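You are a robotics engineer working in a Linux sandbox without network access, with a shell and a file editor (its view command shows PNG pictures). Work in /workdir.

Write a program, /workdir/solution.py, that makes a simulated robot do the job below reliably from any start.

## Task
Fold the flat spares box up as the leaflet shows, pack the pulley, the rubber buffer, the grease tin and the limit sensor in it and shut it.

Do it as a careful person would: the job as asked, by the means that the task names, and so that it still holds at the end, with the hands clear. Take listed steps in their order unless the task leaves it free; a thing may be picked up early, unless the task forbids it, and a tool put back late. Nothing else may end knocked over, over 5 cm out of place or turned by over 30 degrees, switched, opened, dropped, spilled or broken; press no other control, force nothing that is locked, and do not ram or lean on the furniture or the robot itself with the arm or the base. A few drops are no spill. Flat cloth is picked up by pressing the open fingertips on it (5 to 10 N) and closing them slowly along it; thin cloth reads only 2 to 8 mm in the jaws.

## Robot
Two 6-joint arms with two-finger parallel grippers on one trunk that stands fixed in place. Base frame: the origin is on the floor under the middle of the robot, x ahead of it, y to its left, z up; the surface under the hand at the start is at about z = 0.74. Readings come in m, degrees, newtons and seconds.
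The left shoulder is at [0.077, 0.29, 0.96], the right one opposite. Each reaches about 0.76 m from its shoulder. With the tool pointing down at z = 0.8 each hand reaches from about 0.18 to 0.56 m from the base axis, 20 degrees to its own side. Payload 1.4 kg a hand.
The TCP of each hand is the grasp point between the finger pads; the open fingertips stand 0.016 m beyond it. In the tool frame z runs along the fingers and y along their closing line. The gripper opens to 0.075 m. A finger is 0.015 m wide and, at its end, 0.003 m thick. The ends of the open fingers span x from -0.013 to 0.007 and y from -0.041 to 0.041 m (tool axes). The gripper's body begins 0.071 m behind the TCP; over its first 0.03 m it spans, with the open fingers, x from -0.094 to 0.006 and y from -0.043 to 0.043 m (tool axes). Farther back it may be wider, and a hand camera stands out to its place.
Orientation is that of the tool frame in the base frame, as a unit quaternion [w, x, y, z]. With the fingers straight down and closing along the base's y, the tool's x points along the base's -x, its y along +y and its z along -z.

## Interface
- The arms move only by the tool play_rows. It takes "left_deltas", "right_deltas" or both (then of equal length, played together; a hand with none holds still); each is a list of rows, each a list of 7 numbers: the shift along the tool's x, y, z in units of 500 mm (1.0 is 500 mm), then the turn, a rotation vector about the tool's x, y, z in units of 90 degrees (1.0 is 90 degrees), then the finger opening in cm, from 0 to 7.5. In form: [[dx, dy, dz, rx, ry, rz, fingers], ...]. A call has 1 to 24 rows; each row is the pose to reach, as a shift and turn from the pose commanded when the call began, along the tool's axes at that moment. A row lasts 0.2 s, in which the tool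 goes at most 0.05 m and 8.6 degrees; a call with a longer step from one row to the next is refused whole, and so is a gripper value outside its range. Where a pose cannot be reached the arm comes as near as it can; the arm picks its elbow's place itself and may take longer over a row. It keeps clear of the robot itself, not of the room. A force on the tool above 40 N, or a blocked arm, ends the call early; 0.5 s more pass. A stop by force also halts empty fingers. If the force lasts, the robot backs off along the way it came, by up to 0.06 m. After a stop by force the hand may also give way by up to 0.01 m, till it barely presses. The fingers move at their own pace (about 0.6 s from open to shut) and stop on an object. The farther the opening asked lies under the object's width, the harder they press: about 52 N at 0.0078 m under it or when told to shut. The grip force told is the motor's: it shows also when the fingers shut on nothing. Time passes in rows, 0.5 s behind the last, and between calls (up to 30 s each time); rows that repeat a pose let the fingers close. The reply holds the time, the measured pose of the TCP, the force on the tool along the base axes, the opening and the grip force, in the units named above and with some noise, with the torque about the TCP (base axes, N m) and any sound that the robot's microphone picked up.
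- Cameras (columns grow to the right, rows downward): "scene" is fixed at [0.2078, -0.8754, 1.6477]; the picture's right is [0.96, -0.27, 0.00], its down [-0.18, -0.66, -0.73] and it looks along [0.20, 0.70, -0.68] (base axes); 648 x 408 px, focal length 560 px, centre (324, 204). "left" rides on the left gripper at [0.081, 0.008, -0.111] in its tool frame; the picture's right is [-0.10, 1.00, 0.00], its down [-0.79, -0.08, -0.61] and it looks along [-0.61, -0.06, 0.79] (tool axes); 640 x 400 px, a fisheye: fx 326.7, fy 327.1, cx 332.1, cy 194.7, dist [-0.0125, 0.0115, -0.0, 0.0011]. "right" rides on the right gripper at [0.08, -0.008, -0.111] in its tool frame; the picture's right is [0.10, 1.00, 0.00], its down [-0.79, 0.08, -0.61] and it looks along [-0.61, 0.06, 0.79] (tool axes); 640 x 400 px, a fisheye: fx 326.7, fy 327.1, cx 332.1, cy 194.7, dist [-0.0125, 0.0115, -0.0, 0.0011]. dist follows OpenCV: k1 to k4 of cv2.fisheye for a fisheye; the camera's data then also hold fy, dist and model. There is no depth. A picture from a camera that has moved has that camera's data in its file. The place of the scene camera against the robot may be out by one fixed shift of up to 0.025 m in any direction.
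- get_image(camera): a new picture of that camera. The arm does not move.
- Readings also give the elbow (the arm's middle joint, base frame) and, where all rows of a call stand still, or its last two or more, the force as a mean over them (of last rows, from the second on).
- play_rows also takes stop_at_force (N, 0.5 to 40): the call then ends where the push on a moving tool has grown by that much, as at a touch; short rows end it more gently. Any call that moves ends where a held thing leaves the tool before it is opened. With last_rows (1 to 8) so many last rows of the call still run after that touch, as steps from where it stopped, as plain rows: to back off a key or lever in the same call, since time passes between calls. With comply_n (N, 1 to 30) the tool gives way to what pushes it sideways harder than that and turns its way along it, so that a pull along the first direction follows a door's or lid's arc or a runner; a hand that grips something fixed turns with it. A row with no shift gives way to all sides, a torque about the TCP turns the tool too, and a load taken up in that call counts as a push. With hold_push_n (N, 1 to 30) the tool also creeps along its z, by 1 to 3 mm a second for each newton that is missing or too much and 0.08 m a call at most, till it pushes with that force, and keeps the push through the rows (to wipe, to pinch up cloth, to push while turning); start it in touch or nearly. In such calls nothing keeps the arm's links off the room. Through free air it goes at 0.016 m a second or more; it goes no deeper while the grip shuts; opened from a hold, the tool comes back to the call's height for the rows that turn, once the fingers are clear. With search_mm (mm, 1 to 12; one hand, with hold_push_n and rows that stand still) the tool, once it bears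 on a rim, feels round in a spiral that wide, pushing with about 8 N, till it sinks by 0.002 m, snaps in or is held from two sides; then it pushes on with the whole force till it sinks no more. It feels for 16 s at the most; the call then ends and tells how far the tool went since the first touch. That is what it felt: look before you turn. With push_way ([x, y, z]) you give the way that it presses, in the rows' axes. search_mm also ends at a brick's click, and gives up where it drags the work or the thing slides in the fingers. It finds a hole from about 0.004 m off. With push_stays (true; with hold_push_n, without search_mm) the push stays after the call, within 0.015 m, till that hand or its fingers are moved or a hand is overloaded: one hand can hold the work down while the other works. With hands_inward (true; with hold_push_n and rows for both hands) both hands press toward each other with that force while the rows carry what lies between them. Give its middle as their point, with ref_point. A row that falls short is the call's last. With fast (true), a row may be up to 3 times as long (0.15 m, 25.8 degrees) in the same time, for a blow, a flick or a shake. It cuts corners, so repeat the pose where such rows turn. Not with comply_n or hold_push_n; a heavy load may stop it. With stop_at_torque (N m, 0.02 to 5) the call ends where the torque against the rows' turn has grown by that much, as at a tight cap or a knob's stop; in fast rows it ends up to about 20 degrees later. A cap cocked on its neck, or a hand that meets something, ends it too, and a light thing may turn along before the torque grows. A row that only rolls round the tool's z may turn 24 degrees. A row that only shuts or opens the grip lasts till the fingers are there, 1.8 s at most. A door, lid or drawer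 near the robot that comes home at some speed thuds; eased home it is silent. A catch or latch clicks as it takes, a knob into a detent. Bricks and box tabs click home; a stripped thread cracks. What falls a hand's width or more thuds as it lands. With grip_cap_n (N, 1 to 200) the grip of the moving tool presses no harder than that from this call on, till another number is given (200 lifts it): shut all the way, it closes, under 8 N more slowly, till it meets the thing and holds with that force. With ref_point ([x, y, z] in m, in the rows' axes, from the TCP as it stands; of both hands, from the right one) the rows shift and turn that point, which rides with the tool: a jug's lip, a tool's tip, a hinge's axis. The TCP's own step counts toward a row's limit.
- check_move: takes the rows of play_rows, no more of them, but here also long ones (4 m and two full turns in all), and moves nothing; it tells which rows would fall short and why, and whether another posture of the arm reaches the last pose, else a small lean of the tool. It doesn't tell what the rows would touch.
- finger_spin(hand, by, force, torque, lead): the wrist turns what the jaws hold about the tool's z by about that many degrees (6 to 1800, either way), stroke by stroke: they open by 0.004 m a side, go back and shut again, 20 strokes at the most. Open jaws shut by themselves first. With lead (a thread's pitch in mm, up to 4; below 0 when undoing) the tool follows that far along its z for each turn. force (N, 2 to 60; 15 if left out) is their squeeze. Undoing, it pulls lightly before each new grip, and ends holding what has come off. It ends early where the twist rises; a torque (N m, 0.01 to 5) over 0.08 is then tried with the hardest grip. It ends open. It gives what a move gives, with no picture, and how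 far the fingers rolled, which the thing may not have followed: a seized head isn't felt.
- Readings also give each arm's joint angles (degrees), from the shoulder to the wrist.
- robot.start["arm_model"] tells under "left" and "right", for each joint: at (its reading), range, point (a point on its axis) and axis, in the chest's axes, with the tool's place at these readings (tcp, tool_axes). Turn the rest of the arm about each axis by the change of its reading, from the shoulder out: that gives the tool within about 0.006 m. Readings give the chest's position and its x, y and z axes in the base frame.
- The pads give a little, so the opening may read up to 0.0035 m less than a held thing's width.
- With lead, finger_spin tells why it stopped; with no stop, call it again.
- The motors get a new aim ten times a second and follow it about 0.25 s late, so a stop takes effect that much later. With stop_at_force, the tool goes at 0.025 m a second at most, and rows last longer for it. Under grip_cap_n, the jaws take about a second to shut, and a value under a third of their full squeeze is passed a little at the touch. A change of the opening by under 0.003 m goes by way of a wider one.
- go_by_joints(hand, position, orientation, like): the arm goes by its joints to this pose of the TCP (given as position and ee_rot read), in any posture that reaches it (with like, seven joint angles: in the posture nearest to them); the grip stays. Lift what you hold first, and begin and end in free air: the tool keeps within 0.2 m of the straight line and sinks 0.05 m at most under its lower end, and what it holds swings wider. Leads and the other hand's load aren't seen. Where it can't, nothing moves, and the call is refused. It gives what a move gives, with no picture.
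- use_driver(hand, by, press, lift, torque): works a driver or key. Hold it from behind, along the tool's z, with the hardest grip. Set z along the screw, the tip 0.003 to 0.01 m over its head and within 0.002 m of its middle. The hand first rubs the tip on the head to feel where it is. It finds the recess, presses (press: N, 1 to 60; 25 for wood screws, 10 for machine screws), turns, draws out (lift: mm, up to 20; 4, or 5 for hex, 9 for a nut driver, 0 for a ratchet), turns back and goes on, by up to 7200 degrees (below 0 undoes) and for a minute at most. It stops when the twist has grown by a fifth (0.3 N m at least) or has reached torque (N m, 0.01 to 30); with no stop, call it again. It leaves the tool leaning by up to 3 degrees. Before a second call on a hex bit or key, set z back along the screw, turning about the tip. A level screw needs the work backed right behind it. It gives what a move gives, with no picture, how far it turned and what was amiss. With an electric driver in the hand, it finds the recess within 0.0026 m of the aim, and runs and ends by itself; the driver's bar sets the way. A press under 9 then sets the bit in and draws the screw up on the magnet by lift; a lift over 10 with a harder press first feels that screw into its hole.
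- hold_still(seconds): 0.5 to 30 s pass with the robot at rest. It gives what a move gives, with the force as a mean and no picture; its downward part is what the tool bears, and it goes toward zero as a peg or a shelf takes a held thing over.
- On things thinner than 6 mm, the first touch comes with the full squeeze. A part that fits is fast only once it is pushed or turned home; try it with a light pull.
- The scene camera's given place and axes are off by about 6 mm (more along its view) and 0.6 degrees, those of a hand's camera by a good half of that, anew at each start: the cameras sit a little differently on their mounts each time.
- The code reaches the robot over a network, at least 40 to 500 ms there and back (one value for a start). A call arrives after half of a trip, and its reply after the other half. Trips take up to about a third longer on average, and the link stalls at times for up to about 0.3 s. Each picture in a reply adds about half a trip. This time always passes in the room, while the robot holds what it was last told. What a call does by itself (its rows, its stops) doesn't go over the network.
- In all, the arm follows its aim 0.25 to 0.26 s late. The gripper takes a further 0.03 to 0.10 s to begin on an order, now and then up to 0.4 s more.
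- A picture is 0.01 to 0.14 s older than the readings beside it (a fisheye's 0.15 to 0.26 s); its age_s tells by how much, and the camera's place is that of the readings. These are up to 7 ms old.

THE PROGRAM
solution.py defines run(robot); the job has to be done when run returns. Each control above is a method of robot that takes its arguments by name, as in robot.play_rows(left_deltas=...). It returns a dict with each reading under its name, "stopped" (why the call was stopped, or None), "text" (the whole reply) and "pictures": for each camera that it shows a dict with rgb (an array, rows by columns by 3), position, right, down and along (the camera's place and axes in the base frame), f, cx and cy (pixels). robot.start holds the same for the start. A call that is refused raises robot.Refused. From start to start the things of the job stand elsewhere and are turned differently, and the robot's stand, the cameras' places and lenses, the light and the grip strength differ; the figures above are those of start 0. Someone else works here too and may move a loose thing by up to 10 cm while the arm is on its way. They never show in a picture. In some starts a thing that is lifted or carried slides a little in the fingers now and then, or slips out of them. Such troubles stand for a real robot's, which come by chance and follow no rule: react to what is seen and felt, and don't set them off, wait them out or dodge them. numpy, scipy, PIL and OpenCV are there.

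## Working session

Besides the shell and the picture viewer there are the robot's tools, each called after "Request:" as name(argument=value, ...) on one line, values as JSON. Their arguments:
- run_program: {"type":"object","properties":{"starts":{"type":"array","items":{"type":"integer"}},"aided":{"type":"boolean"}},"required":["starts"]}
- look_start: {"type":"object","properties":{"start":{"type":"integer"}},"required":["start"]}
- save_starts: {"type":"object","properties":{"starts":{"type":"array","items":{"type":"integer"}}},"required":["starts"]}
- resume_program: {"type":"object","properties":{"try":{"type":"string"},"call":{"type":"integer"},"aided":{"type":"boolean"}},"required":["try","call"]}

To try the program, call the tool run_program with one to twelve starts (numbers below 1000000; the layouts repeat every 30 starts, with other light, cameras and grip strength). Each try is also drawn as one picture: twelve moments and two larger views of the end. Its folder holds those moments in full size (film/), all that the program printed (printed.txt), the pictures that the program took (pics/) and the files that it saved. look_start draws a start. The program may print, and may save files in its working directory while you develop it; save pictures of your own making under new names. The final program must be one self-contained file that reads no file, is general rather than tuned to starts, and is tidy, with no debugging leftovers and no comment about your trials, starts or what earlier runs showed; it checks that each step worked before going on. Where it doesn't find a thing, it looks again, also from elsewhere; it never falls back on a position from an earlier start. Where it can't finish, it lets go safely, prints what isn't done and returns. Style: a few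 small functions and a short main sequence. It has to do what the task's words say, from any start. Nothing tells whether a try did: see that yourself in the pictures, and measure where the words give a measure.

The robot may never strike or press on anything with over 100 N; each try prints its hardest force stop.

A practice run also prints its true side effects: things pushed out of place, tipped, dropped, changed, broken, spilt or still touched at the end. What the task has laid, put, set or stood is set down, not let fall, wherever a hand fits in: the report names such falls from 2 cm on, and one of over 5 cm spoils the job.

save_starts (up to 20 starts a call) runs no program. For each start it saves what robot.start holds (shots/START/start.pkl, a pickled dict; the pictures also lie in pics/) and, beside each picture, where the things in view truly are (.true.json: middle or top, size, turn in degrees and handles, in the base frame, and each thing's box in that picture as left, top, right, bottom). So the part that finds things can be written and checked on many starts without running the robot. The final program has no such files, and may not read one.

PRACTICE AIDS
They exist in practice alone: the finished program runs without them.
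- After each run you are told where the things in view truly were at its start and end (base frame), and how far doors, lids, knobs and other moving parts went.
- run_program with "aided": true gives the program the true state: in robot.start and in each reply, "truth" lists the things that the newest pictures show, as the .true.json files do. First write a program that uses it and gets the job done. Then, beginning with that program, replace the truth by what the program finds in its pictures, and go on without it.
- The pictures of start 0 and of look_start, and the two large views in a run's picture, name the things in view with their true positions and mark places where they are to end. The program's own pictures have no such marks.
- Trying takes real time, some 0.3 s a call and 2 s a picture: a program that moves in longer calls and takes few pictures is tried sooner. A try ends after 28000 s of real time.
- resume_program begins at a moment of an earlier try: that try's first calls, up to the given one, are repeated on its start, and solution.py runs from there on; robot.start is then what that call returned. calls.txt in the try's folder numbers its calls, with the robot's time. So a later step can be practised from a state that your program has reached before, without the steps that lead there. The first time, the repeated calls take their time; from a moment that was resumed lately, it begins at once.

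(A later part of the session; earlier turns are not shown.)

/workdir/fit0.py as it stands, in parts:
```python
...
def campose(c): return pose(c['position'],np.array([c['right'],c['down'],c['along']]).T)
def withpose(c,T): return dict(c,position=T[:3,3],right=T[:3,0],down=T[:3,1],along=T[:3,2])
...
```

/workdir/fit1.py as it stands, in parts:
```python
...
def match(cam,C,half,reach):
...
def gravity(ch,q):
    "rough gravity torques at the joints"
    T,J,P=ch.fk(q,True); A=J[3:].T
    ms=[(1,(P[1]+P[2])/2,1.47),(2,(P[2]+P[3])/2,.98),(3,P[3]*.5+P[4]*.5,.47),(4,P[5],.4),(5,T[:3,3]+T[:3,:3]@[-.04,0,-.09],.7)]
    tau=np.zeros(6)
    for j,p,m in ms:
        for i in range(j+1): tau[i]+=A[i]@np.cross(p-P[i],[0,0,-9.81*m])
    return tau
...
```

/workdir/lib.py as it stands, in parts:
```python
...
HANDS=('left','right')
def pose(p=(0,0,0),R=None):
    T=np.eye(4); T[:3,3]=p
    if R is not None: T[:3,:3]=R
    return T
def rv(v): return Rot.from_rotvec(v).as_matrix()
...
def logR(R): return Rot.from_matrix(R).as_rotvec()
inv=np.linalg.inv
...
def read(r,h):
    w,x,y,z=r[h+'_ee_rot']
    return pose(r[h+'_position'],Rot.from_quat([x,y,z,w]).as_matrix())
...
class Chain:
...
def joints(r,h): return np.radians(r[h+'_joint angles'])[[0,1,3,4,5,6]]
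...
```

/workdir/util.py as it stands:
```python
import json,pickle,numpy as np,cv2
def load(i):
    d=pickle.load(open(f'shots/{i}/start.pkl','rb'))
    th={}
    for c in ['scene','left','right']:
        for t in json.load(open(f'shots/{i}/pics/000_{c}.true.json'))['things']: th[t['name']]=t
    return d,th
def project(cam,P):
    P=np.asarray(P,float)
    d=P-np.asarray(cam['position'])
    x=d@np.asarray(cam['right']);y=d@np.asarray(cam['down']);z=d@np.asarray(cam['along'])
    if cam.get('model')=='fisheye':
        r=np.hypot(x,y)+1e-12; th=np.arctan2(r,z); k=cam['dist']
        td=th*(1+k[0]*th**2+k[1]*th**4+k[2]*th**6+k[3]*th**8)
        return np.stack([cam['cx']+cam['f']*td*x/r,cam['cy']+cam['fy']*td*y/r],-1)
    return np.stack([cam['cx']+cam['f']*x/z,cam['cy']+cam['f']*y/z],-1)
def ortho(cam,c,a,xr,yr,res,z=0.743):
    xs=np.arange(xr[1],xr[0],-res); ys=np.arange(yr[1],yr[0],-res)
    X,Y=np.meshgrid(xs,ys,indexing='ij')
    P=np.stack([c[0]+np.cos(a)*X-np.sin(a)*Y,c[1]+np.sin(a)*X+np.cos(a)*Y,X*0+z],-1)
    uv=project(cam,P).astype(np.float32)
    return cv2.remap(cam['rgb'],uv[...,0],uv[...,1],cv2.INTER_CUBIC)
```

Request:
run_program(starts=[26,18,7], aided=true)

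```text
start 26: the program ran to its end; ended at 157 s after 83 calls; force stops 0; side effects: none; picture: runs/006_start26/film.png
truly, at the start (base frame, m): flat spares box middle [0.351, 0.028, 0.741], turned 170.0 degrees; pulley middle [0.55, 0.185, 0.749], turned 179.0 degrees; flat spares box inside top [0.351, 0.027, 0.743], turned 170.0 degrees; rubber buffer middle [0.567, -0.119, 0.749], turned -114.0 degrees; grease tin middle [0.558, 0.03, 0.749], turned -34.0 degrees; limit sensor middle [0.595, 0.126, 0.748], turned 98.0 degrees; flat spares box back wall middle [0.333, -0.07, 0.741], turned to -0.0 degrees (shut 90.0, open 0.0); flat spares box lid middle [0.316, -0.164, 0.741], turned to 0.0 degrees (shut 90.0, open 0.0); flat spares box right lid wing middle [0.232, -0.152, 0.741], turned to 0.0 degrees (shut 90.0, open 0.0); flat spares box right back ear middle [0.24, -0.053, 0.741], turned to 0.0 degrees (shut 90.0, open 0.0); flat spares box left lid wing middle [0.399, -0.182, 0.741], turned to 0.0 degrees (shut 90.0, open 0.0); flat spares box left back ear middle [0.427, -0.086, 0.741], turned to 0.0 degrees (shut 90.0, open 0.0); flat spares box inner wall middle [0.378, 0.18, 0.741], turned to 0.0 degrees (shut 90.0, open 0.0); flat spares box wall top middle [0.373, 0.154, 0.741], turned to -0.0 degrees (shut 90.0, open 0.0); flat spares box right front ear middle [0.276, 0.146, 0.741], turned to -0.0 degrees (shut 90.0, open 0.0); flat spares box lid flap middle [0.3, -0.253, 0.741], turned to 0.0 degrees (shut 90.0, open 0.0)
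truly, at the end (base frame, m): flat spares box middle [0.351, 0.028, 0.741], turned 170.0 degrees; pulley middle [0.55, 0.185, 0.749], turned 179.0 degrees; flat spares box inside top [0.351, 0.027, 0.743], turned 170.0 degrees; rubber buffer middle [0.567, -0.119, 0.749], turned -114.0 degrees; grease tin middle [0.558, 0.03, 0.749], turned -34.0 degrees; limit sensor middle [0.595, 0.126, 0.748], turned 98.0 degrees; flat spares box lid middle [0.316, -0.164, 0.741], turned to 0.0 degrees (shut 90.0, open 0.0); flat spares box lid flap middle [0.3, -0.253, 0.741], turned to 0.0 degrees (shut 90.0, open 0.0); orange bridge bar middle [0.3, 0.43, 0.744], turned 0.0 degrees; flat spares box right lid wing middle [0.232, -0.152, 0.741], turned to 0.0 degrees (shut 90.0, open 0.0); flat spares box left lid wing middle [0.399, -0.182, 0.741], turned to 0.0 degrees (shut 90.0, open 0.0); white guide roller middle [0.375, 0.39, 0.746], turned -90.0 degrees; flat spares box back wall middle [0.333, -0.07, 0.741], turned to -0.0 degrees (shut 90.0, open 0.0); brass spacer middle [0.375, 0.465, 0.746], turned -90.0 degrees; flat spares box right back ear middle [0.24, -0.053, 0.741], turned to 0.0 degrees (shut 90.0, open 0.0); flat spares box left back ear middle [0.427, -0.086, 0.741], turned to 0.0 degrees (shut 90.0, open 0.0)
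truly, parts that move: flat spares box back wall turns from 90 (shut) to 0 (open) degrees: -0 at the start, -0 to -0 on the way, -0 at the end; flat spares box lid turns from 90 (shut) to 0 (open) degrees: 0 at the start, 0 to 0 on the way, 0 at the end; flat spares box right lid wing turns from 90 (shut) to 0 (open) degrees: 0 at the start, 0 to 0 on the way, 0 at the end; flat spares box right back ear turns from 90 (shut) to 0 (open) degrees: 0 at the start, 0 to 0 on the way, 0 at the end; flat spares box left lid wing turns from 90 (shut) to 0 (open) degrees: 0 at the start, 0 to 0 on the way, 0 at the end; flat spares box left back ear turns from 90 (shut) to 0 (open) degrees: 0 at the start, 0 to 0 on the way, 0 at the end; flat spares box inner wall turns from 90 (shut) to 0 (open) degrees: 0 at the start, 0 to 0 on the way, 0 at the end; flat spares box wall top turns from 90 (shut) to 0 (open) degrees: -0 at the start, -0 to -0 on the way, -0 at the end

start 18: the program ran to its end; ended at 153 s after 80 calls; force stops 0; side effects: none; picture: runs/006_start18/film.png
truly, at the start (base frame, m): flat spares box middle [0.36, 0.019, 0.741], turned -175.0 degrees; pulley middle [0.601, 0.005, 0.749], turned 83.0 degrees; flat spares box inside top [0.36, 0.018, 0.743], turned -175.0 degrees; rubber buffer middle [0.531, 0.125, 0.749], turned -149.0 degrees; grease tin middle [0.634, 0.217, 0.749], turned -13.0 degrees; limit sensor middle [0.568, -0.074, 0.748], turned 68.0 degrees; flat spares box inner wall middle [0.347, 0.173, 0.741], turned to 0.0 degrees (shut 90.0, open 0.0); flat spares box wall top middle [0.349, 0.146, 0.741], turned to -0.0 degrees (shut 90.0, open 0.0); flat spares box front wall middle [0.351, 0.119,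 0.741], turned to -0.0 degrees (shut 90.0, open 0.0); flat spares box back wall middle [0.369, -0.081, 0.741], turned to -0.0 degrees (shut 90.0, open 0.0); flat spares box right back ear middle [0.274, -0.088, 0.741], turned to 0.0 degrees (shut 90.0, open 0.0); flat spares box left front ear middle [0.446, 0.13, 0.741], turned to -0.0 degrees (shut 90.0, open 0.0); flat spares box right side middle [0.265, 0.011, 0.741], turned to -0.0 degrees (shut 90.0, open 0.0); flat spares box right front ear middle [0.257, 0.113, 0.741], turned to -0.0 degrees (shut 90.0, open 0.0); flat spares box lid middle [0.377, -0.175, 0.741], turned to 0.0 degrees (shut 90.0, open 0.0); flat spares box right lid wing middle [0.292, -0.185, 0.741], turned to 0.0 degrees (shut 90.0, open 0.0)
truly, at the end (base frame, m): flat spares box middle [0.36, 0.019, 0.741], turned -175.0 degrees; pulley middle [0.601, 0.005, 0.749], turned 83.0 degrees; flat spares box inside top [0.36, 0.018, 0.743], turned -175.0 degrees; rubber buffer middle [0.531, 0.125, 0.749], turned -149.0 degrees; grease tin middle [0.634, 0.217, 0.749], turned -13.0 degrees; limit sensor middle [0.568, -0.074, 0.748], turned 68.0 degrees; flat spares box right lid wing middle [0.292, -0.185, 0.741], turned to 0.0 degrees (shut 90.0, open 0.0); orange bridge bar middle [0.35, 0.38, 0.744], turned 0.0 degrees; flat spares box lid middle [0.377, -0.175, 0.741], turned to 0.0 degrees (shut 90.0, open 0.0); flat spares box lid flap middle [0.384, -0.265, 0.741], turned to 0.0 degrees (shut 90.0, open 0.0); flat spares box right back ear middle [0.274, -0.088, 0.741], turned to 0.0 degrees (shut 90.0, open 0.0); flat spares box back wall middle [0.369, -0.081, 0.741], turned to -0.0 degrees (shut 90.0, open 0.0); white guide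 roller middle [0.425, 0.34, 0.746], turned -90.0 degrees; brass spacer middle [0.425, 0.415, 0.746], turned -90.0 degrees; flat spares box left lid wing middle [0.462, -0.171, 0.741], turned to 0.0 degrees (shut 90.0, open 0.0); flat spares box left back ear middle [0.463, -0.072, 0.741], turned to 0.0 degrees (shut 90.0, open 0.0)
truly, parts that move: flat spares box inner wall turns from 90 (shut) to 0 (open) degrees: 0 at the start, 0 to 0 on the way, 0 at the end; flat spares box wall top turns from 90 (shut) to 0 (open) degrees: -0 at the start, -0 to -0 on the way, -0 at the end; flat spares box front wall turns from 90 (shut) to 0 (open) degrees: -0 at the start, -0 to -0 on the way, -0 at the end; flat spares box back wall turns from 90 (shut) to 0 (open) degrees: -0 at the start, -0 to -0 on the way, -0 at the end; flat spares box right back ear turns from 90 (shut) to 0 (open) degrees: 0 at the start, 0 to 0 on the way, 0 at the end; flat spares box left front ear turns from 90 (shut) to 0 (open) degrees: -0 at the start, -0 to -0 on the way, -0 at the end; flat spares box right side turns from 90 (shut) to 0 (open) degrees: -0 at the start, -0 to -0 on the way, -0 at the end; flat spares box right front ear turns from 90 (shut) to 0 (open) degrees: -0 at the start, -0 to -0 on the way, -0 at the end

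start 7: the program ran to its end; ended at 175 s after 80 calls; force stops 0; side effects: none; picture: runs/006_start7/film.png
truly, at the start (base frame, m): flat spares box middle [0.352, 0.1, 0.741], turned 174.0 degrees; pulley middle [0.607, 0.163, 0.749], turned -166.0 degrees; flat spares box inside top [0.352, 0.099, 0.743], turned 174.0 degrees; rubber buffer middle [0.526, 0.173, 0.749], turned -25.0 degrees; grease tin middle [0.549, -0.06, 0.749], turned 99.0 degrees; limit sensor middle [0.546, -0.153, 0.748], turned -179.0 degrees; flat spares box front wall middle [0.362, 0.2, 0.741], turned to -0.0 degrees (shut 90.0, open 0.0); flat spares box wall top middle [0.365, 0.227, 0.741], turned to -0.0 degrees (shut 90.0, open 0.0); flat spares box inner wall middle [0.367, 0.253, 0.741], turned to 0.0 degrees (shut 90.0, open 0.0); flat spares box left front ear middle [0.457, 0.193, 0.741], turned to -0.0 degrees (shut 90.0, open 0.0); flat spares box right front ear middle [0.268, 0.212, 0.741], turned to -0.0 degrees (shut 90.0, open 0.0); flat spares box left side middle [0.446, 0.091, 0.741], turned to -0.0 degrees (shut 90.0, open 0.0); flat spares box right side middle [0.257, 0.11, 0.741], turned to -0.0 degrees (shut 90.0, open 0.0); white guide roller middle [0.375, 0.39, 0.746], turned -90.0 degrees; white guide roller middle [0.45, 0.39, 0.746], turned -90.0 degrees; flat spares box back wall middle [0.342, 0.0, 0.741], turned to -0.0 degrees (shut 90.0, open 0.0)
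truly, at the end (base frame, m): flat spares box middle [0.352, 0.1, 0.741], turned 174.0 degrees; pulley middle [0.607, 0.163, 0.749], turned -166.0 degrees; flat spares box inside top [0.352, 0.099, 0.743], turned 174.0 degrees; rubber buffer middle [0.526, 0.173, 0.749], turned -25.0 degrees; grease tin middle [0.549, -0.06, 0.749], turned 99.0 degrees; limit sensor middle [0.546, -0.153, 0.748], turned -179.0 degrees; flat spares box lid flap middle [0.323, -0.184, 0.741], turned to 0.0 degrees (shut 90.0, open 0.0); orange bridge bar middle [0.3, 0.43, 0.744], turned 0.0 degrees; white guide roller middle [0.375, 0.39, 0.746], turned -90.0 degrees; flat spares box lid middle [0.332, -0.094, 0.741], turned to 0.0 degrees (shut 90.0, open 0.0); flat spares box right lid wing middle [0.247, -0.088, 0.741], turned to 0.0 degrees (shut 90.0, open 0.0); brass spacer middle [0.375, 0.465, 0.746], turned -90.0 degrees; flat spares box inner wall middle [0.367, 0.253, 0.741], turned to 0.0 degrees (shut 90.0, open 0.0); flat spares box left lid wing middle [0.416, -0.106, 0.741], turned to 0.0 degrees (shut 90.0, open 0.0); flat spares box right front ear middle [0.268, 0.212, 0.741], turned to -0.0 degrees (shut 90.0, open 0.0); flat spares box wall top middle [0.365, 0.227, 0.741], turned to -0.0 degrees (shut 90.0, open 0.0)
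truly, parts that move: flat spares box front wall turns from 90 (shut) to 0 (open) degrees: -0 at the start, -0 to -0 on the way, -0 at the end; flat spares box wall top turns from 90 (shut) to 0 (open) degrees: -0 at the start, -0 to -0 on the way, -0 at the end; flat spares box inner wall turns from 90 (shut) to 0 (open) degrees: 0 at the start, 0 to 0 on the way, 0 at the end; flat spares box left front ear turns from 90 (shut) to 0 (open) degrees: -0 at the start, -0 to -0 on the way, -0 at the end; flat spares box right front ear turns from 90 (shut) to 0 (open) degrees: -0 at the start, -0 to -0 on the way, -0 at the end; flat spares box left side turns from 90 (shut) to 0 (open) degrees: -0 at the start, -0 to -0 on the way, -0 at the end; flat spares box right side turns from 90 (shut) to 0 (open) degrees: -0 at the start, -0 to -0 on the way, -0 at the end; flat spares box back wall turns from 90 (shut) to 0 (open) degrees: -0 at the start, -0 to -0 on the way, -0 at the end
```

```bash
ls /workdir/runs
```

```text
003_start0
004_start0
005_start0
006_start18
006_start26
006_start7
```

```bash
cd /workdir; cat > fit2.py <<'E'
from fit1 import *
import glob
# per-view poses with a shared outline
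def true_box(st):
    th={t['name']:t for t in st['truth']}; b=th['flat spares box']
    loc={'lid':(0,-.1236),'back wall':(0,-.0765),'front wall':(0,.0765),'wall top':(0,.1236),'inner wall':(0,.1305),'lid flap':(0,-.2666),'left lid wing':(.067,-.1951),'right lid wing':(-.067,-.1951),'left side':(.0715,0),'right side':(-.0715,0)}
    A=[(0,0)];Bp=[b['centre'][:2]]
    for k,v in loc.items():
        if 'flat spares box '+k in th: A.append(v);Bp.append(th['flat spares box '+k]['pivot'][:2])
    A=np.array(A)@[1,1j];Bp=np.array(Bp)@[1,1j]
    a=np.angle(((Bp-Bp.mean())*np.conj(A-A.mean())).sum()); c=Bp.mean()-A.mean()*np.exp(1j*a)
    return pose([c.real,c.imag,.74],rv([0,0,a]))
def solve_view(cam,C,half,reaches,sig=(.01,.06)):
    C0=C.copy(); x=np.zeros(6)
    for reach in reaches:
        X,t,n,N,I,face=match(cam,C0@pose(x[:3],rv(x[3:])),half,reach)
        f=lambda x:np.r_[((project(withpose(cam,C0@pose(x[:3],rv(x[3:]))),X)-t)*n).sum(1),x[:3]/sig[0],x[3:]/sig[1]]
        sol=least_squares(f,x,loss='cauchy',f_scale=max(reach/5,.6),x_scale=[.01]*3+[.05]*3,max_nfev=15); x=sol.x
    return C0@pose(x[:3],rv(x[3:])),(X,t,n,N,I,face),sol
if __name__=='__main__':
    out=[]
    for run in sorted(glob.glob('runs/006_*')):
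        L=pickle.load(open(run+'/log.pkl','rb')); B=true_box(L['start'])
        for h in HANDS:
            ch=Chain(L['start']['arm_model'][h]); shots=[s for s in L['shots'] if s['name']==h]
            for sh in shots:
                sh['q']=joints(sh['r'],h); sh['tau']=gravity(ch,sh['q']); sh['C0']=inv(ch.fk(sh['q']))@campose(sh['cam'])
                U,_,V=np.linalg.svd(sh['C0'][:3,:3]); sh['C0'][:3,:3]=U@V
            sig=np.r_[[.03]*6,[.003]*3,[.006]*3,[.01]*6]
            def model(x,sh):
                a=x*sig
                return inv(B)@ch.fk(sh['q']+a[:6]+a[12:]*sh['tau'])@sh['C0']@pose(a[6:9],rv(a[9:12]))
            x=np.zeros(18)
            for reach in (35,18,8,4):
                ms=[match(sh['cam'],model(x,sh),half,reach) for sh in shots]
                f=lambda x:np.r_[np.concatenate([((project(withpose(sh['cam'],model(x,sh)),m[0])-m[1])*m[2]).sum(1) for sh,m in zip(shots,ms)])/2,x]
                x=least_squares(f,x,loss='soft_l1',f_scale=max(reach/10,.5),max_nfev=6).x
            v=x*sig; print(run[-8:],h,'dq',np.round(np.degrees(v[:6]),2),'mount',np.round(v[6:9]*1000,1),np.round(np.degrees(v[9:12]),2),'c',np.round(np.degrees(v[12:]),2),np.median(abs(f(x)))*2)
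            for sh in shots:
                C,m,sol=solve_view(sh['cam'],model(x,sh),half,(6,3,3))
                out.append(dict(run=run,h=h,cam=sh['cam'],C=C,m=m,q=sh['q'],tau=sh['tau'],C0=sh['C0'],B=B,ch=ch,r=sh['r'],cmd=sh['cmd']))
    pickle.dump(out,open('views.pkl','wb'))
E
time python3 fit2.py 2>&1 | grep -v Warn
```

```text
_start18 left dq [-0.05 -4.62  3.19 -4.45 -2.21 -0.97] mount [-0.4 -2.3  7.4] [-0.23 -0.02  0.74] c [ 0.    0.22  0.04  0.37  2.55 -0.05] 0.9249659131358703
_start18 right dq [-0.17 -2.63  1.04 -3.13 -1.23  0.19] mount [-0.4  3.   3.5] [-0.22  0.07  0.04] c [-0.    0.11  0.35  0.32  1.65 -0.09] 0.5597200028346879
_start26 left dq [ 0.56 -3.97  2.63 -3.86  0.35 -0.86] mount [-5.9  1.3  3.5] [0.2  0.41 0.12] c [ 0.    0.2   0.1   0.54  1.63 -0.34] 0.7297034415930046
_start26 right dq [ 0.43  0.58 -0.37 -0.09  1.26 -3.09] mount [ 1.1 -2.9  1.8] [ 0.12 -0.24 -0.02] c [-0.   -0.03  0.02  0.67  0.78  0.39] 0.7649568804984703
6_start7 left dq [-0.17 -4.24  2.21 -2.43 -1.   -0.78] mount [ 1.8  1.5 10. ] [0.   0.15 0.1 ] c [-0.    0.22  0.07  0.98  2.44 -7.35] 0.6543402117554826
6_start7 right dq [ 0.03 -1.38  1.35 -3.05 -0.23  0.06] mount [ 4.7  3.4 -3.5] [ 0.08 -0.17 -0.1 ] c [ 0.    0.1   0.1   0.28  0.55 -0.18] 0.7582771854661535
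real	0m15.264s
user	0m18.924s
sys	0m1.324s
```

```bash
cd /workdir; cat > fit3.py <<'E'
from fit2 import *
V=pickle.load(open('views.pkl','rb'))
nh=len(half)
# outline offsets with the views' poses eliminated
H=np.zeros((nh+3,nh+3));b=np.zeros(nh+3); meds=[]
for v in V:
    X,t,n,N,I,face=v['m']; cam=v['cam']; C=v['C']
    if len(X)<100: continue
    f=lambda x,Y=X:((project(withpose(cam,C@pose(x[:3],rv(x[3:]))),Y)-t)*n).sum(1)
    z=np.zeros(6); r=f(z); w=1/(1+(r/.5)**2); meds.append(np.median(abs(r)))
    Jp=np.stack([(f(z+1e-5*e)-r)/1e-5 for e in np.eye(6)],1)
    dn=(f(z,X+np.c_[N,0*r]*1e-5)-r)/1e-5; dz=(f(z,X+[0,0,1e-5])-r)/1e-5
    I2=np.where(I<nh,I,2*nh-2-I); Jo=np.zeros((len(r),nh+3)); Jo[np.arange(len(r)),I2]=dn*1e-3; Jo[:,nh]=dz*1e-3*~face; Jo[:,nh+1]=1*face; Jo[:,nh+2]=1*~face
    W=w[:,None]; A=np.linalg.solve(Jp.T@(W*Jp),Jp.T@(W*np.c_[Jo,r])); Rr=np.c_[Jo,r]-Jp@A
    H+=Rr[:,:-1].T@(W*Rr[:,:-1]); b+=Rr[:,:-1].T@(w*Rr[:,-1])
P=np.eye(nh+3)*.3; P[12,12]=100
x=-np.linalg.solve(H+P,b); sd=np.sqrt(np.diag(inv(H+P)))
print(len(meds),np.percentile(meds,[10,50,90]))
for i in range(nh-1):
    if H[i,i]>1: print(i,half[i],half[i+1],round(x[i],2),round(sd[i],2))
print('thick, bias face, bias far',x[nh:],sd[nh:])
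E
python3 fit3.py
```

```text
107 [0.1533 0.2101 0.2431]
0 [0.    0.177] [0.021 0.177] -0.77 0.7
2 [0.022  0.1795] [0.055  0.1795] -0.36 0.7
5 [0.0665 0.177 ] [0.0675 0.1236] 0.48 0.09
8 [0.0745 0.134 ] [0.1065 0.134 ] -0.2 0.69
9 [0.1065 0.134 ] [0.117 0.115] -0.25 0.36
10 [0.117 0.115] [0.117  0.0732] -0.13 0.11
12 [0.1187 0.0732] [ 0.1187 -0.0732] 0.01 0.1
14 [ 0.117  -0.0732] [ 0.117 -0.108] -0.2 0.1
15 [ 0.117 -0.108] [ 0.1065 -0.1275] -0.07 0.34
16 [ 0.1065 -0.1275] [ 0.074  -0.1275] 0.29 0.68
19 [ 0.0745 -0.131 ] [ 0.0865 -0.1425] 1.22 0.51
20 [ 0.0865 -0.1425] [ 0.098 -0.158] 1.35 0.42
21 [ 0.098 -0.158] [ 0.106 -0.174] 0.77 0.32
22 [ 0.106 -0.174] [ 0.106 -0.245] 0.2 0.1
23 [ 0.106 -0.245] [ 0.0675 -0.26  ] -0.1 0.66
26 [ 0.063  -0.2666] [ 0.052  -0.3046] -0.64 0.23
27 [ 0.052  -0.3046] [ 0.     -0.3046] 0.57 0.72
thick, bias face, bias far [-0.6903 -0.2467 -0.2684] [0.2103 0.1338 0.1266]
```

```bash
cd /workdir; cat > fit4.py <<'E'
from fit2 import *
half=np.array([(0,.1763),(.021,.1763),(.022,.1792),(.055,.1792),(.056,.1763),(.067,.1763),(.068,.1236),(.0745,.1236),(.0745,.1338),(.1063,.1338),(.1169,.115),(.1169,.0732),(.1187,.0732),(.1187,-.0732),(.1168,-.0732),(.1168,-.108),(.1065,-.1277),(.074,-.1277),(.0665,-.128),(.0753,-.1302),(.0875,-.1416),(.099,-.1574),(.1062,-.1735),(.1062,-.245),(.0675,-.260),(.0675,-.2666),(.0624,-.2666),(.0514,-.3051),(0,-.3051)])
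if __name__=='__main__':
  V=pickle.load(open('views.pkl','rb'))
  for v in V:
    C=v['C']; X,t,n,N,I,face=match(v['cam'],C,half,3); X[:,2]*=.8; t=t+.25*n
    f=lambda x:((project(withpose(v['cam'],C@pose(x[:3],rv(x[3:]))),X)-t)*n).sum(1)
    if len(X)<60: v['H']=None; continue
    sol=least_squares(f,np.zeros(6),loss='cauchy',f_scale=.5,x_scale=[.01]*3+[.05]*3); x=sol.x
    v['C']=C@pose(x[:3],rv(x[3:])); v['H']=sol.jac.T@sol.jac/.8**2
  pickle.dump([v for v in V if v['H'] is not None],open('views2.pkl','wb'))
E
python3 fit4.py
cat > fit5.py <<'E'
from fit2 import *
V=pickle.load(open('views2.pkl','rb'))
groups={}
for v in V: groups.setdefault((v['run'],v['h']),[]).append(v)
def tw(T): return np.r_[T[:3,3],logR(T[:3,:3])]
def feats(v,kind):
    ch=v['ch'];q=v['q'];F,J,P=ch.fk(q,True); Cm=F@v['C0']; R=Cm[:3,:3]
    def col(axis,pt): return np.r_[R.T@np.cross(axis,Cm[:3,3]-pt),R.T@axis]
    Jq=np.array([col(J[3:,i],P[i]) for i in range(6)]).T
    cols=[Jq*.04,np.diag([.004]*3+[.006]*3)]
    if 'c' in kind: cols.append(Jq*v['tau']*np.array([0,.002,.003,.02,.03,.03]))
    if 'b' in kind: cols.append(Jq*np.tanh(v['tau']/.05)*.01)
    if 'd' in kind:
        A=read(v['r'],v['h']);c=v['cmd'][v['h']]
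        tau=-J.T@np.r_[v['r'][v['h']+'_force'],v['r'][v['h']+'_ft_torque']]
        cols.append(Jq*np.sign(tau)*.005)
    if 'g' in kind: cols.append(Jq*(q-ch.at)*.02)
    if 's' in kind: cols+= [Jq*np.sin(q)*.01,Jq*np.cos(q)*.01]
    if 'B' in kind: cols+=[np.array([np.r_[R.T@e,0,0,0]*.004 for e in np.eye(3)]+[col(e,P[0])*.01 for e in np.eye(3)]).T]
    if 'L' in kind:
        cols+=[np.array([np.r_[R.T@(P[i+1]-P[i])/np.linalg.norm(P[i+1]-P[i]),0,0,0]*.002 for i in range(1,4)]).T]
    return np.hstack(cols),Cm,Jq
def run(kind,show=False):
    tot=[];tip=[]
    for key,vs in groups.items():
        As=[];ys=[];Ws=[]
        for v in vs:
            A,Cm,Jq=feats(v,kind); y=tw(inv(Cm)@v['B']@v['C'])
            S=inv(v['H'])+Jq@Jq.T*np.radians(.1)**2+np.diag([.0003]*3+[.001]*3)**2
            As.append(A);ys.append(y);Ws.append(inv(S))
        def solve(ix):
            return np.linalg.solve(sum(As[i].T@Ws[i]@As[i] for i in ix)+np.eye(As[0].shape[1]),sum(As[i].T@Ws[i]@ys[i] for i in ix))
        x=solve(range(len(vs)))
        for i,v in enumerate(vs):
            xi=solve([j for j in range(len(vs)) if j!=i]); e=ys[i]-As[i]@xi
            tot.append(e@Ws[i]@e); p=inv(v['C0'])[:3,3]; tip.append(np.linalg.norm(e[:3]+np.cross(e[3:],p)))
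        if show: print(key[0][-7:],key[1][0],np.round(x,1))
    print(kind,np.round(np.percentile(tot,[50,90]),1),'tip mm',np.round(np.percentile(tip,[50,90])*1000,1))
if __name__=='__main__':
    for k in ['','c','b','cb','cd','cg','cs','cB','cL','cbd','cbB','cbBL','cbdg','cbdB','cbdgsBL']: run(k)
    run('cbdB',True)
E
python3 fit5.py
```

```text
 [18.8 41.7] tip mm [2.5 5.2]
c [14.8 40.2] tip mm [2.1 5. ]
b [15.7 47.7] tip mm [2.6 5.2]
cb [14.9 42.5] tip mm [2.1 4.9]
cd [16.9 41. ] tip mm [2.3 4.8]
cg [12.7 40.4] tip mm [2.  4.4]
cs [13.7 38.9] tip mm [1.9 4.5]
cB [ 3.5 10.8] tip mm [1.2 2.9]
cL [11.6 38.3] tip mm [2.  4.3]
cbd [16.6 41.2] tip mm [2.2 4.9]
cbB [3.2 9.7] tip mm [1.2 2.6]
cbBL [3.1 9.1] tip mm [1.  2.6]
cbdg [14.6 42.9] tip mm [1.9 4.1]
cbdB [3.3 9.8] tip mm [1.2 2.7]
cbdgsBL [ 3.2 10.6] tip mm [1.1 2.5]
start18 l [-0.2  0.1 -0.  -2.  -0.8 -0.8 -0.1  0.2  1.2 -0.2  0.1  0.3  0.   0.2  0.6  0.1  0.4  0.1  0.   0.  -0.   0.3  0.2  0.5 -0.3  0.1 -0.1 -0.  -0.1 -0.1 -3.9 -0.2  0.1  0.3 -1.3  0.1]
start18 r [-0.1  0.   0.  -1.  -0.5  0.1 -0.   0.8  0.6 -0.7  0.1  0.1  0.   0.3  0.2  0.3  0.2 -0.   0.   0.   0.   0.3  0.2 -0.2 -0.1 -0.   0.1 -0.1 -0.3 -0.2 -1.7 -0.5 -0.7  0.1 -1.3 -0. ]
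start26 l [ 0.  -0.1  0.3 -1.5  0.1 -0.4 -1.   0.4  0.4 -0.3  0.   0.3  0.   0.5  0.2  0.3  0.4  0.   0.  -0.   0.1  0.2 -0.   0.2 -0.   0.   0.1 -0.1 -0.2 -0.1 -2.6 -0.4 -0.3  0.6 -1.8 -0. ]
start26 r [ 0.1 -0.1  0.2  0.1  0.7 -1.3  0.1 -0.6  0.4 -0.3  0.  -0.3  0.   0.3 -0.2  0.3  0.3 -0.1  0.  -0.   0.   0.3  0.2 -0.7  0.1 -0.  -0.  -0.1 -0.1 -0.2  0.4  1.1 -1.1  0.4 -0.7  0. ]
_start7 l [-0.1 -0.3  0.3 -1.  -0.4 -0.4  0.5  1.2  1.  -0.8  0.3  0.2  0.   0.3  0.   0.2 -0.6  0.   0.  -0.1  0.1  0.2  0.5 -0.  -0.1  0.6 -0.8  0.6 -0.2 -0.2 -1.9 -0.  -1.4  0.7 -1.1  0. ]
_start7 r [-0.1  0.1  0.  -0.8 -0.  -0.   0.8  0.5 -0.5 -0.2  0.4  0.1  0.   0.5  0.   0.4  0.2 -0.   0.   0.   0.   0.1  0.1 -0.1  0.   0.1  0.   0.  -0.1 -0.  -1.9  0.3 -1.2 -0.1 -2.3 -0. ]
cbdB [3.3 9.8] tip mm [1.2 2.7]
```

```bash
cd /workdir; cat > tips0.py <<'E'
from util import *
from lib import *
from fit0 import campose,withpose
rows=[];acc={}
for h in HANDS:
    ims=[]
    for i in range(30):
        d,th=load(i); cam=d['pictures'][h]; T=read(d,h); M=inv(T)@campose(cam)
        if i<6: print(h,i,M[:3,3],np.round(np.degrees(logR(M[:3,:3])),1),cam['f'],cam['cx'],cam['cy'],cam['dist'])
        c=withpose(cam,M)
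        # view of the plane x=0.005 in the tool frame
        zs=np.arange(.03,-.05,-.0002); ys=np.arange(-.07,.07,.0002); Z,Y=np.meshgrid(zs,ys,indexing='ij')
        uv=project(c,np.stack([Z*0+.005,Y,Z],-1)).astype(np.float32)
        ims.append(cv2.remap(cam['rgb'],uv[...,0],uv[...,1],cv2.INTER_CUBIC))
    m=np.median(ims,0).astype(np.uint8)
    row=np.hstack([(255*(x/255.)**.6).astype(np.uint8) for x in (ims[0],m)]).copy()
    for k in (0,700):
        for y in (-.0375,.0375): cv2.circle(row,(k+int((y+.07)/.0002),int((.03-.016)/.0002)),2,(255,0,0),-1)
    rows.append(row)
cv2.imwrite('v/a.png',np.vstack(rows)[...,::-1])
E
python3 tips0.py
```

```text
left 0 [ 0.0807  0.0085 -0.1119] [-28.4 -31.6  91.6] 326.7 332.1 194.7 [-0.0125  0.0115 -0.      0.0011]
left 1 [ 0.0812  0.008  -0.1119] [-28.4 -31.4  91.7] 326.7 332.1 194.7 [-0.0125  0.0115 -0.      0.0011]
left 2 [ 0.0809  0.0074 -0.1118] [-28.4 -31.5  91.7] 326.7 332.1 194.7 [-0.0125  0.0115 -0.      0.0011]
left 3 [ 0.081   0.0083 -0.112 ] [-28.4 -31.5  91.8] 326.7 332.1 194.7 [-0.0125  0.0115 -0.      0.0011]
left 4 [ 0.0801  0.0085 -0.1118] [-28.5 -31.4  91.8] 326.7 332.1 194.7 [-0.0125  0.0115 -0.      0.0011]
left 5 [ 0.0814  0.0087 -0.1122] [-28.6 -31.3  91.6] 326.7 332.1 194.7 [-0.0125  0.0115 -0.      0.0011]
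right 0 [ 0.0806 -0.0074 -0.1114] [-30.5 -27.8  81. ] 326.7 332.1 194.7 [-0.0125  0.0115 -0.      0.0011]
right 1 [ 0.0807 -0.0076 -0.1117] [-30.5 -27.7  81. ] 326.7 332.1 194.7 [-0.0125  0.0115 -0.      0.0011]
right 2 [ 0.0806 -0.0083 -0.1113] [-30.5 -27.8  81.1] 326.7 332.1 194.7 [-0.0125  0.0115 -0.      0.0011]
right 3 [ 0.0807 -0.0077 -0.1116] [-30.4 -27.7  81. ] 326.7 332.1 194.7 [-0.0125  0.0115 -0.      0.0011]
right 4 [ 0.0807 -0.0074 -0.1113] [-30.6 -27.8  81.1] 326.7 332.1 194.7 [-0.0125  0.0115 -0.      0.0011]
right 5 [ 0.081  -0.0072 -0.1114] [-30.7 -27.6  81.1] 326.7 332.1 194.7 [-0.0125  0.0115 -0.      0.0011]
```

View /workdir/v/a.png

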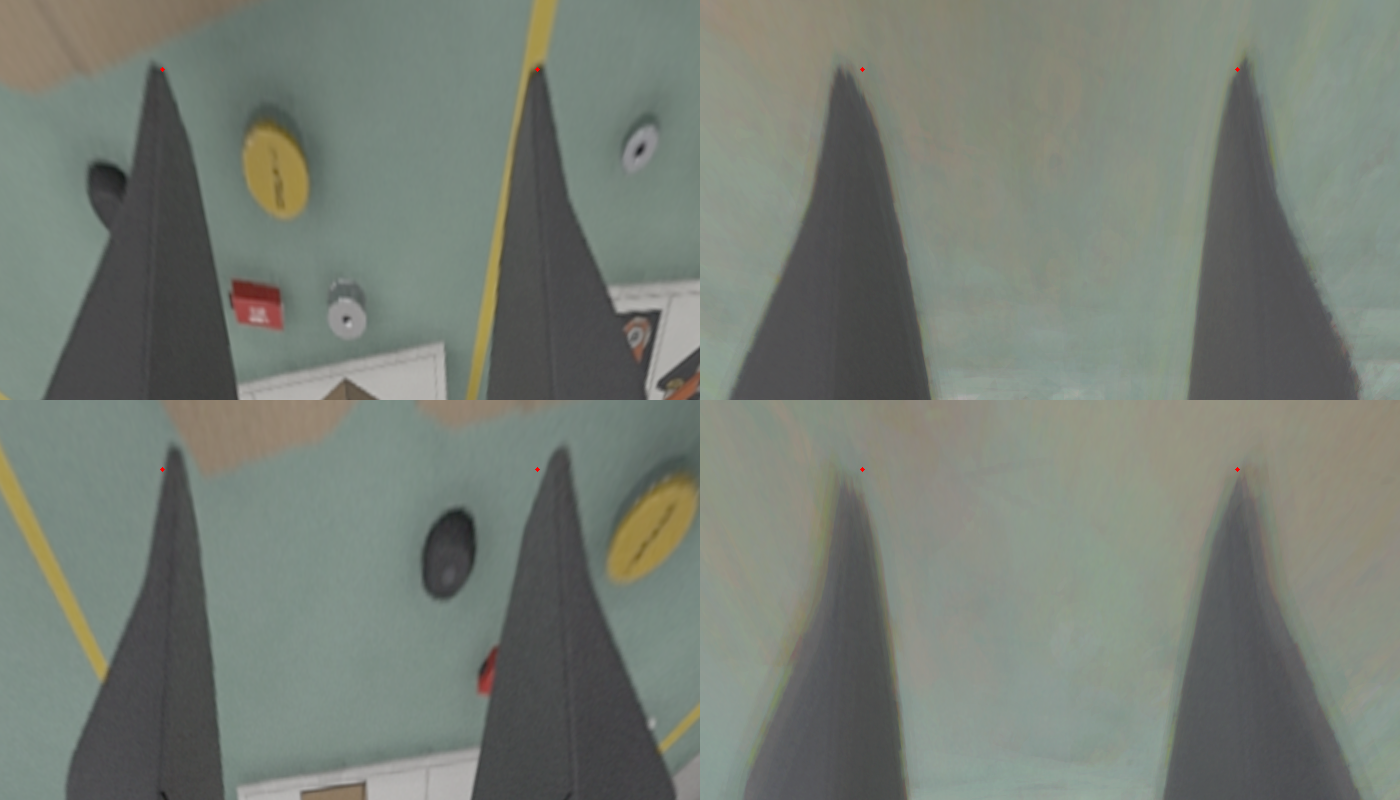

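```bash
cd /workdir; cat > tips1.py <<'E'
from util import *
from lib import *
from fit0 import campose,withpose
from scipy.ndimage import map_coordinates,gaussian_filter
from scipy.optimize import least_squares
data=[];Ms={h:[] for h in HANDS}
for i in range(30):
    d,th=load(i)
    for h in HANDS:
        cam=d['pictures'][h]; Ms[h].append(inv(read(d,h))@campose(cam)); data.append([i,h,cam,d[h+'_grip_width']])
M={}
for h in HANDS:
    m=np.mean(Ms[h],0); U,_,V=np.linalg.svd(m[:3,:3]); m[:3,:3]=U@V; M[h]=m; print(h,m[:3,3],logR(m[:3,:3]))
zo=np.array([.014,.010,.004,-.002,-.008,-.014,-.022,-.030,-.038]); yo=np.array([.003,.0037,.0048,.006,.007,.009,.0125,.016,.0195])
zi=np.array([.014,.010,.004,-.002,-.010,-.018,-.026,-.034]); xi=np.array([-.005,-.009,-.0125,-.016,-.021,-.026,-.032,-.04]); zt=.016
def points(w):
    P=[];N=[];I=[]
    for sg in (1,-1):
        for k in range(len(zo)):
            P.append((.006,sg*(w/2+yo[k]),zo[k])); N.append((0,sg,np.gradient(yo,zo)[k]*-1)); I.append(k)
        for k in range(len(zi)):
            P.append((xi[k],sg*w/2,zi[k])); N.append((-1,0,np.gradient(xi,zi)[k])); I.append(len(zo)+k)
        P.append((.006,sg*(w/2+.001),zt)); N.append((0,0,1)); I.append(len(zo)+len(zi))
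    return np.array(P),np.array(N),np.array(I)
def fit(cam,h,w,x):
    lum=gaussian_filter(np.log(cam['rgb'].astype(float).max(2)+8),.7)
    P,N,I=points(w)
    for reach in ((14,8,4,2) if not x.any() else (4,2)):
        c=withpose(cam,M[h]@pose(x[:3],rv(x[3:]))); u=project(c,P)
        tg=np.where(np.abs(N[:,1:2])>.5,np.cross(N,[1,0,0]),np.where(N[:,:1]<-.5,np.cross(N,[0,1,0]),[0,1,0]))
        t=project(c,P+tg*1e-3)-u; o=project(c,P+N*1e-3)-u
        n=np.c_[-t[:,1],t[:,0]]; n/=np.linalg.norm(n,axis=1)[:,None]; n*=np.sign((n*o).sum(1))[:,None]
        s=np.arange(-reach-1,reach+1.01,.25); pts=u[:,None]+n[:,None]*s[None,:,None]
        pr=map_coordinates(lum,[pts[...,1],pts[...,0]],order=1); g=pr[:,8:]-pr[:,:-8]
        k=g.argmax(1); ok=g.max(1)>.15; tgt=u+n*s[4:-4][k][:,None]
        f=lambda x:np.r_[(((project(withpose(cam,M[h]@pose(x[:3],rv(x[3:]))),P)-tgt)*n).sum(1)*ok)/.4,x/np.array([.003,.003,.005,.005,.005,.005])]
        sol=least_squares(f,x,loss='cauchy',f_scale=max(1.5,reach/2),x_scale=.003); x=sol.x
    e=-sol.fun[:-6]*.4
    return x,e,e/(n*o).sum(1)*1e-3,ok,I
xs=np.zeros((60,6))
for it in range(6):
    acc=[];E=[]
    for j,(i,h,cam,w) in enumerate(data):
        xs[j],e,d,ok,I=fit(cam,h,w,xs[j]*(it>2)); acc.append(np.where(ok,d,np.nan).reshape(2,-1)); E.append(np.median(abs(e[ok])))
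    d=np.nanmedian(np.vstack(acc),0)
    # keep the mean mount error at nought
    m=xs.mean(0); Pn=points(.075)
    yo+=d[:len(zo)]; xi-=d[len(zo):-1]; zt+=d[-1]
    print(np.round(np.median(E),2),np.round(np.max(E),2),'mean',np.round(xs.mean(0)*1000,1),'sd',np.round(xs.std(0)*1000,1))
print(zo,yo,zi,xi,zt)
for j,(i,h,cam,w) in enumerate(data):
    if i in (0,7,18,26): print(i,h,np.round(xs[j,:3]*1000,1),np.round(np.degrees(xs[j,3:]),2))
pickle.dump((xs,M),open('mounts.pkl','wb'))
E
python3 tips1.py
```

```text
left [ 0.0805  0.0079 -0.1119] [-0.4966 -0.5482  1.6015]
right [ 0.0804 -0.0079 -0.1114] [-0.5338 -0.4839  1.4151]
0.25 0.39 mean [  0.7  -1.9   0.4 -11.4   0.5   1.2] sd [1.8 2.3 3.9 4.2 1.2 2.8]
0.21 0.26 mean [  0.5  -1.8   0.3 -11.3   2.2   0.5] sd [1.8 2.3 3.9 3.8 3.6 2.8]
0.21 0.31 mean [  0.4  -1.7   0.3 -10.9   2.4   0.5] sd [1.8 2.3 3.9 3.8 4.1 2.9]
0.21 0.28 mean [  0.5  -1.7   0.3 -10.6   2.2   0.6] sd [1.8 2.3 3.9 3.7 3.8 2.9]
0.21 0.28 mean [  0.5  -1.6   0.3 -10.2   2.2   0.5] sd [1.8 2.3 3.9 3.9 3.8 2.9]
0.21 0.25 mean [ 0.5 -1.6  0.2 -9.6  2.3  0.5] sd [1.8 2.3 3.9 3.8 4.  2.9]
[ 0.014  0.01   0.004 -0.002 -0.008 -0.014 -0.022 -0.03  -0.038] [0.003  0.0038 0.005  0.0061 0.0072 0.009  0.0125 0.0159 0.0193] [ 0.014  0.01   0.004 -0.002 -0.01  -0.018 -0.026 -0.034] [-0.0045 -0.0083 -0.0133 -0.0178 -0.0229 -0.0279 -0.0327 -0.0384] 0.014984974057926011
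0 left [ 0.8 -1.  -5.6] [-0.6   0.03 -0.11]
0 right [-3.2 -0.1 -7.1] [-0.94  0.05 -0.17]
7 left [2.6 2.  5.5] [-0.43 -0.05  0.21]
7 right [ 1.5 -0.4 -2. ] [-0.51  0.69 -0.15]
18 left [-0.2 -1.4  4.1] [-0.52 -0.05  0.06]
18 right [-0.4  1.2  2. ] [-0.62  0.15  0.05]
26 left [-4.  -0.1  1.5] [-0.42 -0.03  0.11]
26 right [-0.  -5.1  2. ] [-0.49  0.17  0.08]
```

```bash
cd /workdir; python3 - <<'E'
import re
s=open('tips1.py').read()
s=s.replace("for it in range(6):","for it in range(8):")
s=s.replace("        xs[j],e,d,ok,I=fit(cam,h,w,xs[j]*(it>2)); acc.append(np.where(ok,d,np.nan).reshape(2,-1)); E.append(np.median(abs(e[ok])))\n",
"""        xs[j],e,d,ok,I=fit(cam,h,w,xs[j]*(it>2)); E.append(np.median(abs(e[ok])))
    for j,(i,h,cam,w) in enumerate(data):
        _,e,d,ok,I=fit(cam,h,w,xs[j]-xs.mean(0),True); acc.append(np.where(ok,d,np.nan).reshape(2,-1))
""")
s=s.replace("def fit(cam,h,w,x):","def fit(cam,h,w,x,fixed=False):")
s=s.replace("        sol=least_squares(","        if fixed:\n            e=-f(x)[:-6]*.4; return x,e,e/(n*o).sum(1)*1e-3,ok,I\n        sol=least_squares(")
s=s.replace("np.array([.003,.003,.005,.005,.005,.005])","np.array([.002,.002,.004,.004,.004,.004])")
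open('tips1.py','w').write(s)
E
python3 tips1.py | tail -11
```

```text
0.36 0.49 mean [ 0.6 -0.7 -0.2 -3.2  1.5  0.7] sd [1.7 2.2 3.9 2.8 2.9 2.6]
0.31 0.49 mean [ 0.6 -0.5 -0.3 -2.   1.5  0.8] sd [1.7 2.2 3.9 2.5 3.1 2.6]
[ 0.014  0.01   0.004 -0.002 -0.008 -0.014 -0.022 -0.03  -0.038] [0.0034 0.0041 0.0049 0.0065 0.007  0.0091 0.0125 0.0158 0.0191] [ 0.014  0.01   0.004 -0.002 -0.01  -0.018 -0.026 -0.034] [-0.0041 -0.0055 -0.0106 -0.0179 -0.0251 -0.0294 -0.0331 -0.038 ] 0.014824068376538626
0 left [ 0.9  0.1 -6. ] [-0.15  0.03 -0.06]
0 right [-2.9  1.3 -7.5] [-0.37 -0.03 -0.08]
7 left [2.4 2.9 4.9] [-0.07  0.04  0.16]
7 right [ 2.5  0.5 -1.9] [-0.1   0.36 -0.02]
18 left [-0.4 -0.2  3.6] [ 0.01 -0.    0.  ]
18 right [-0.3  2.2  1.5] [-0.2   0.11  0.04]
26 left [-4.1  0.6  1.4] [-0.13  0.02  0.13]
26 right [-0.  -4.   1.4] [-0.06  0.15  0.1 ]
```

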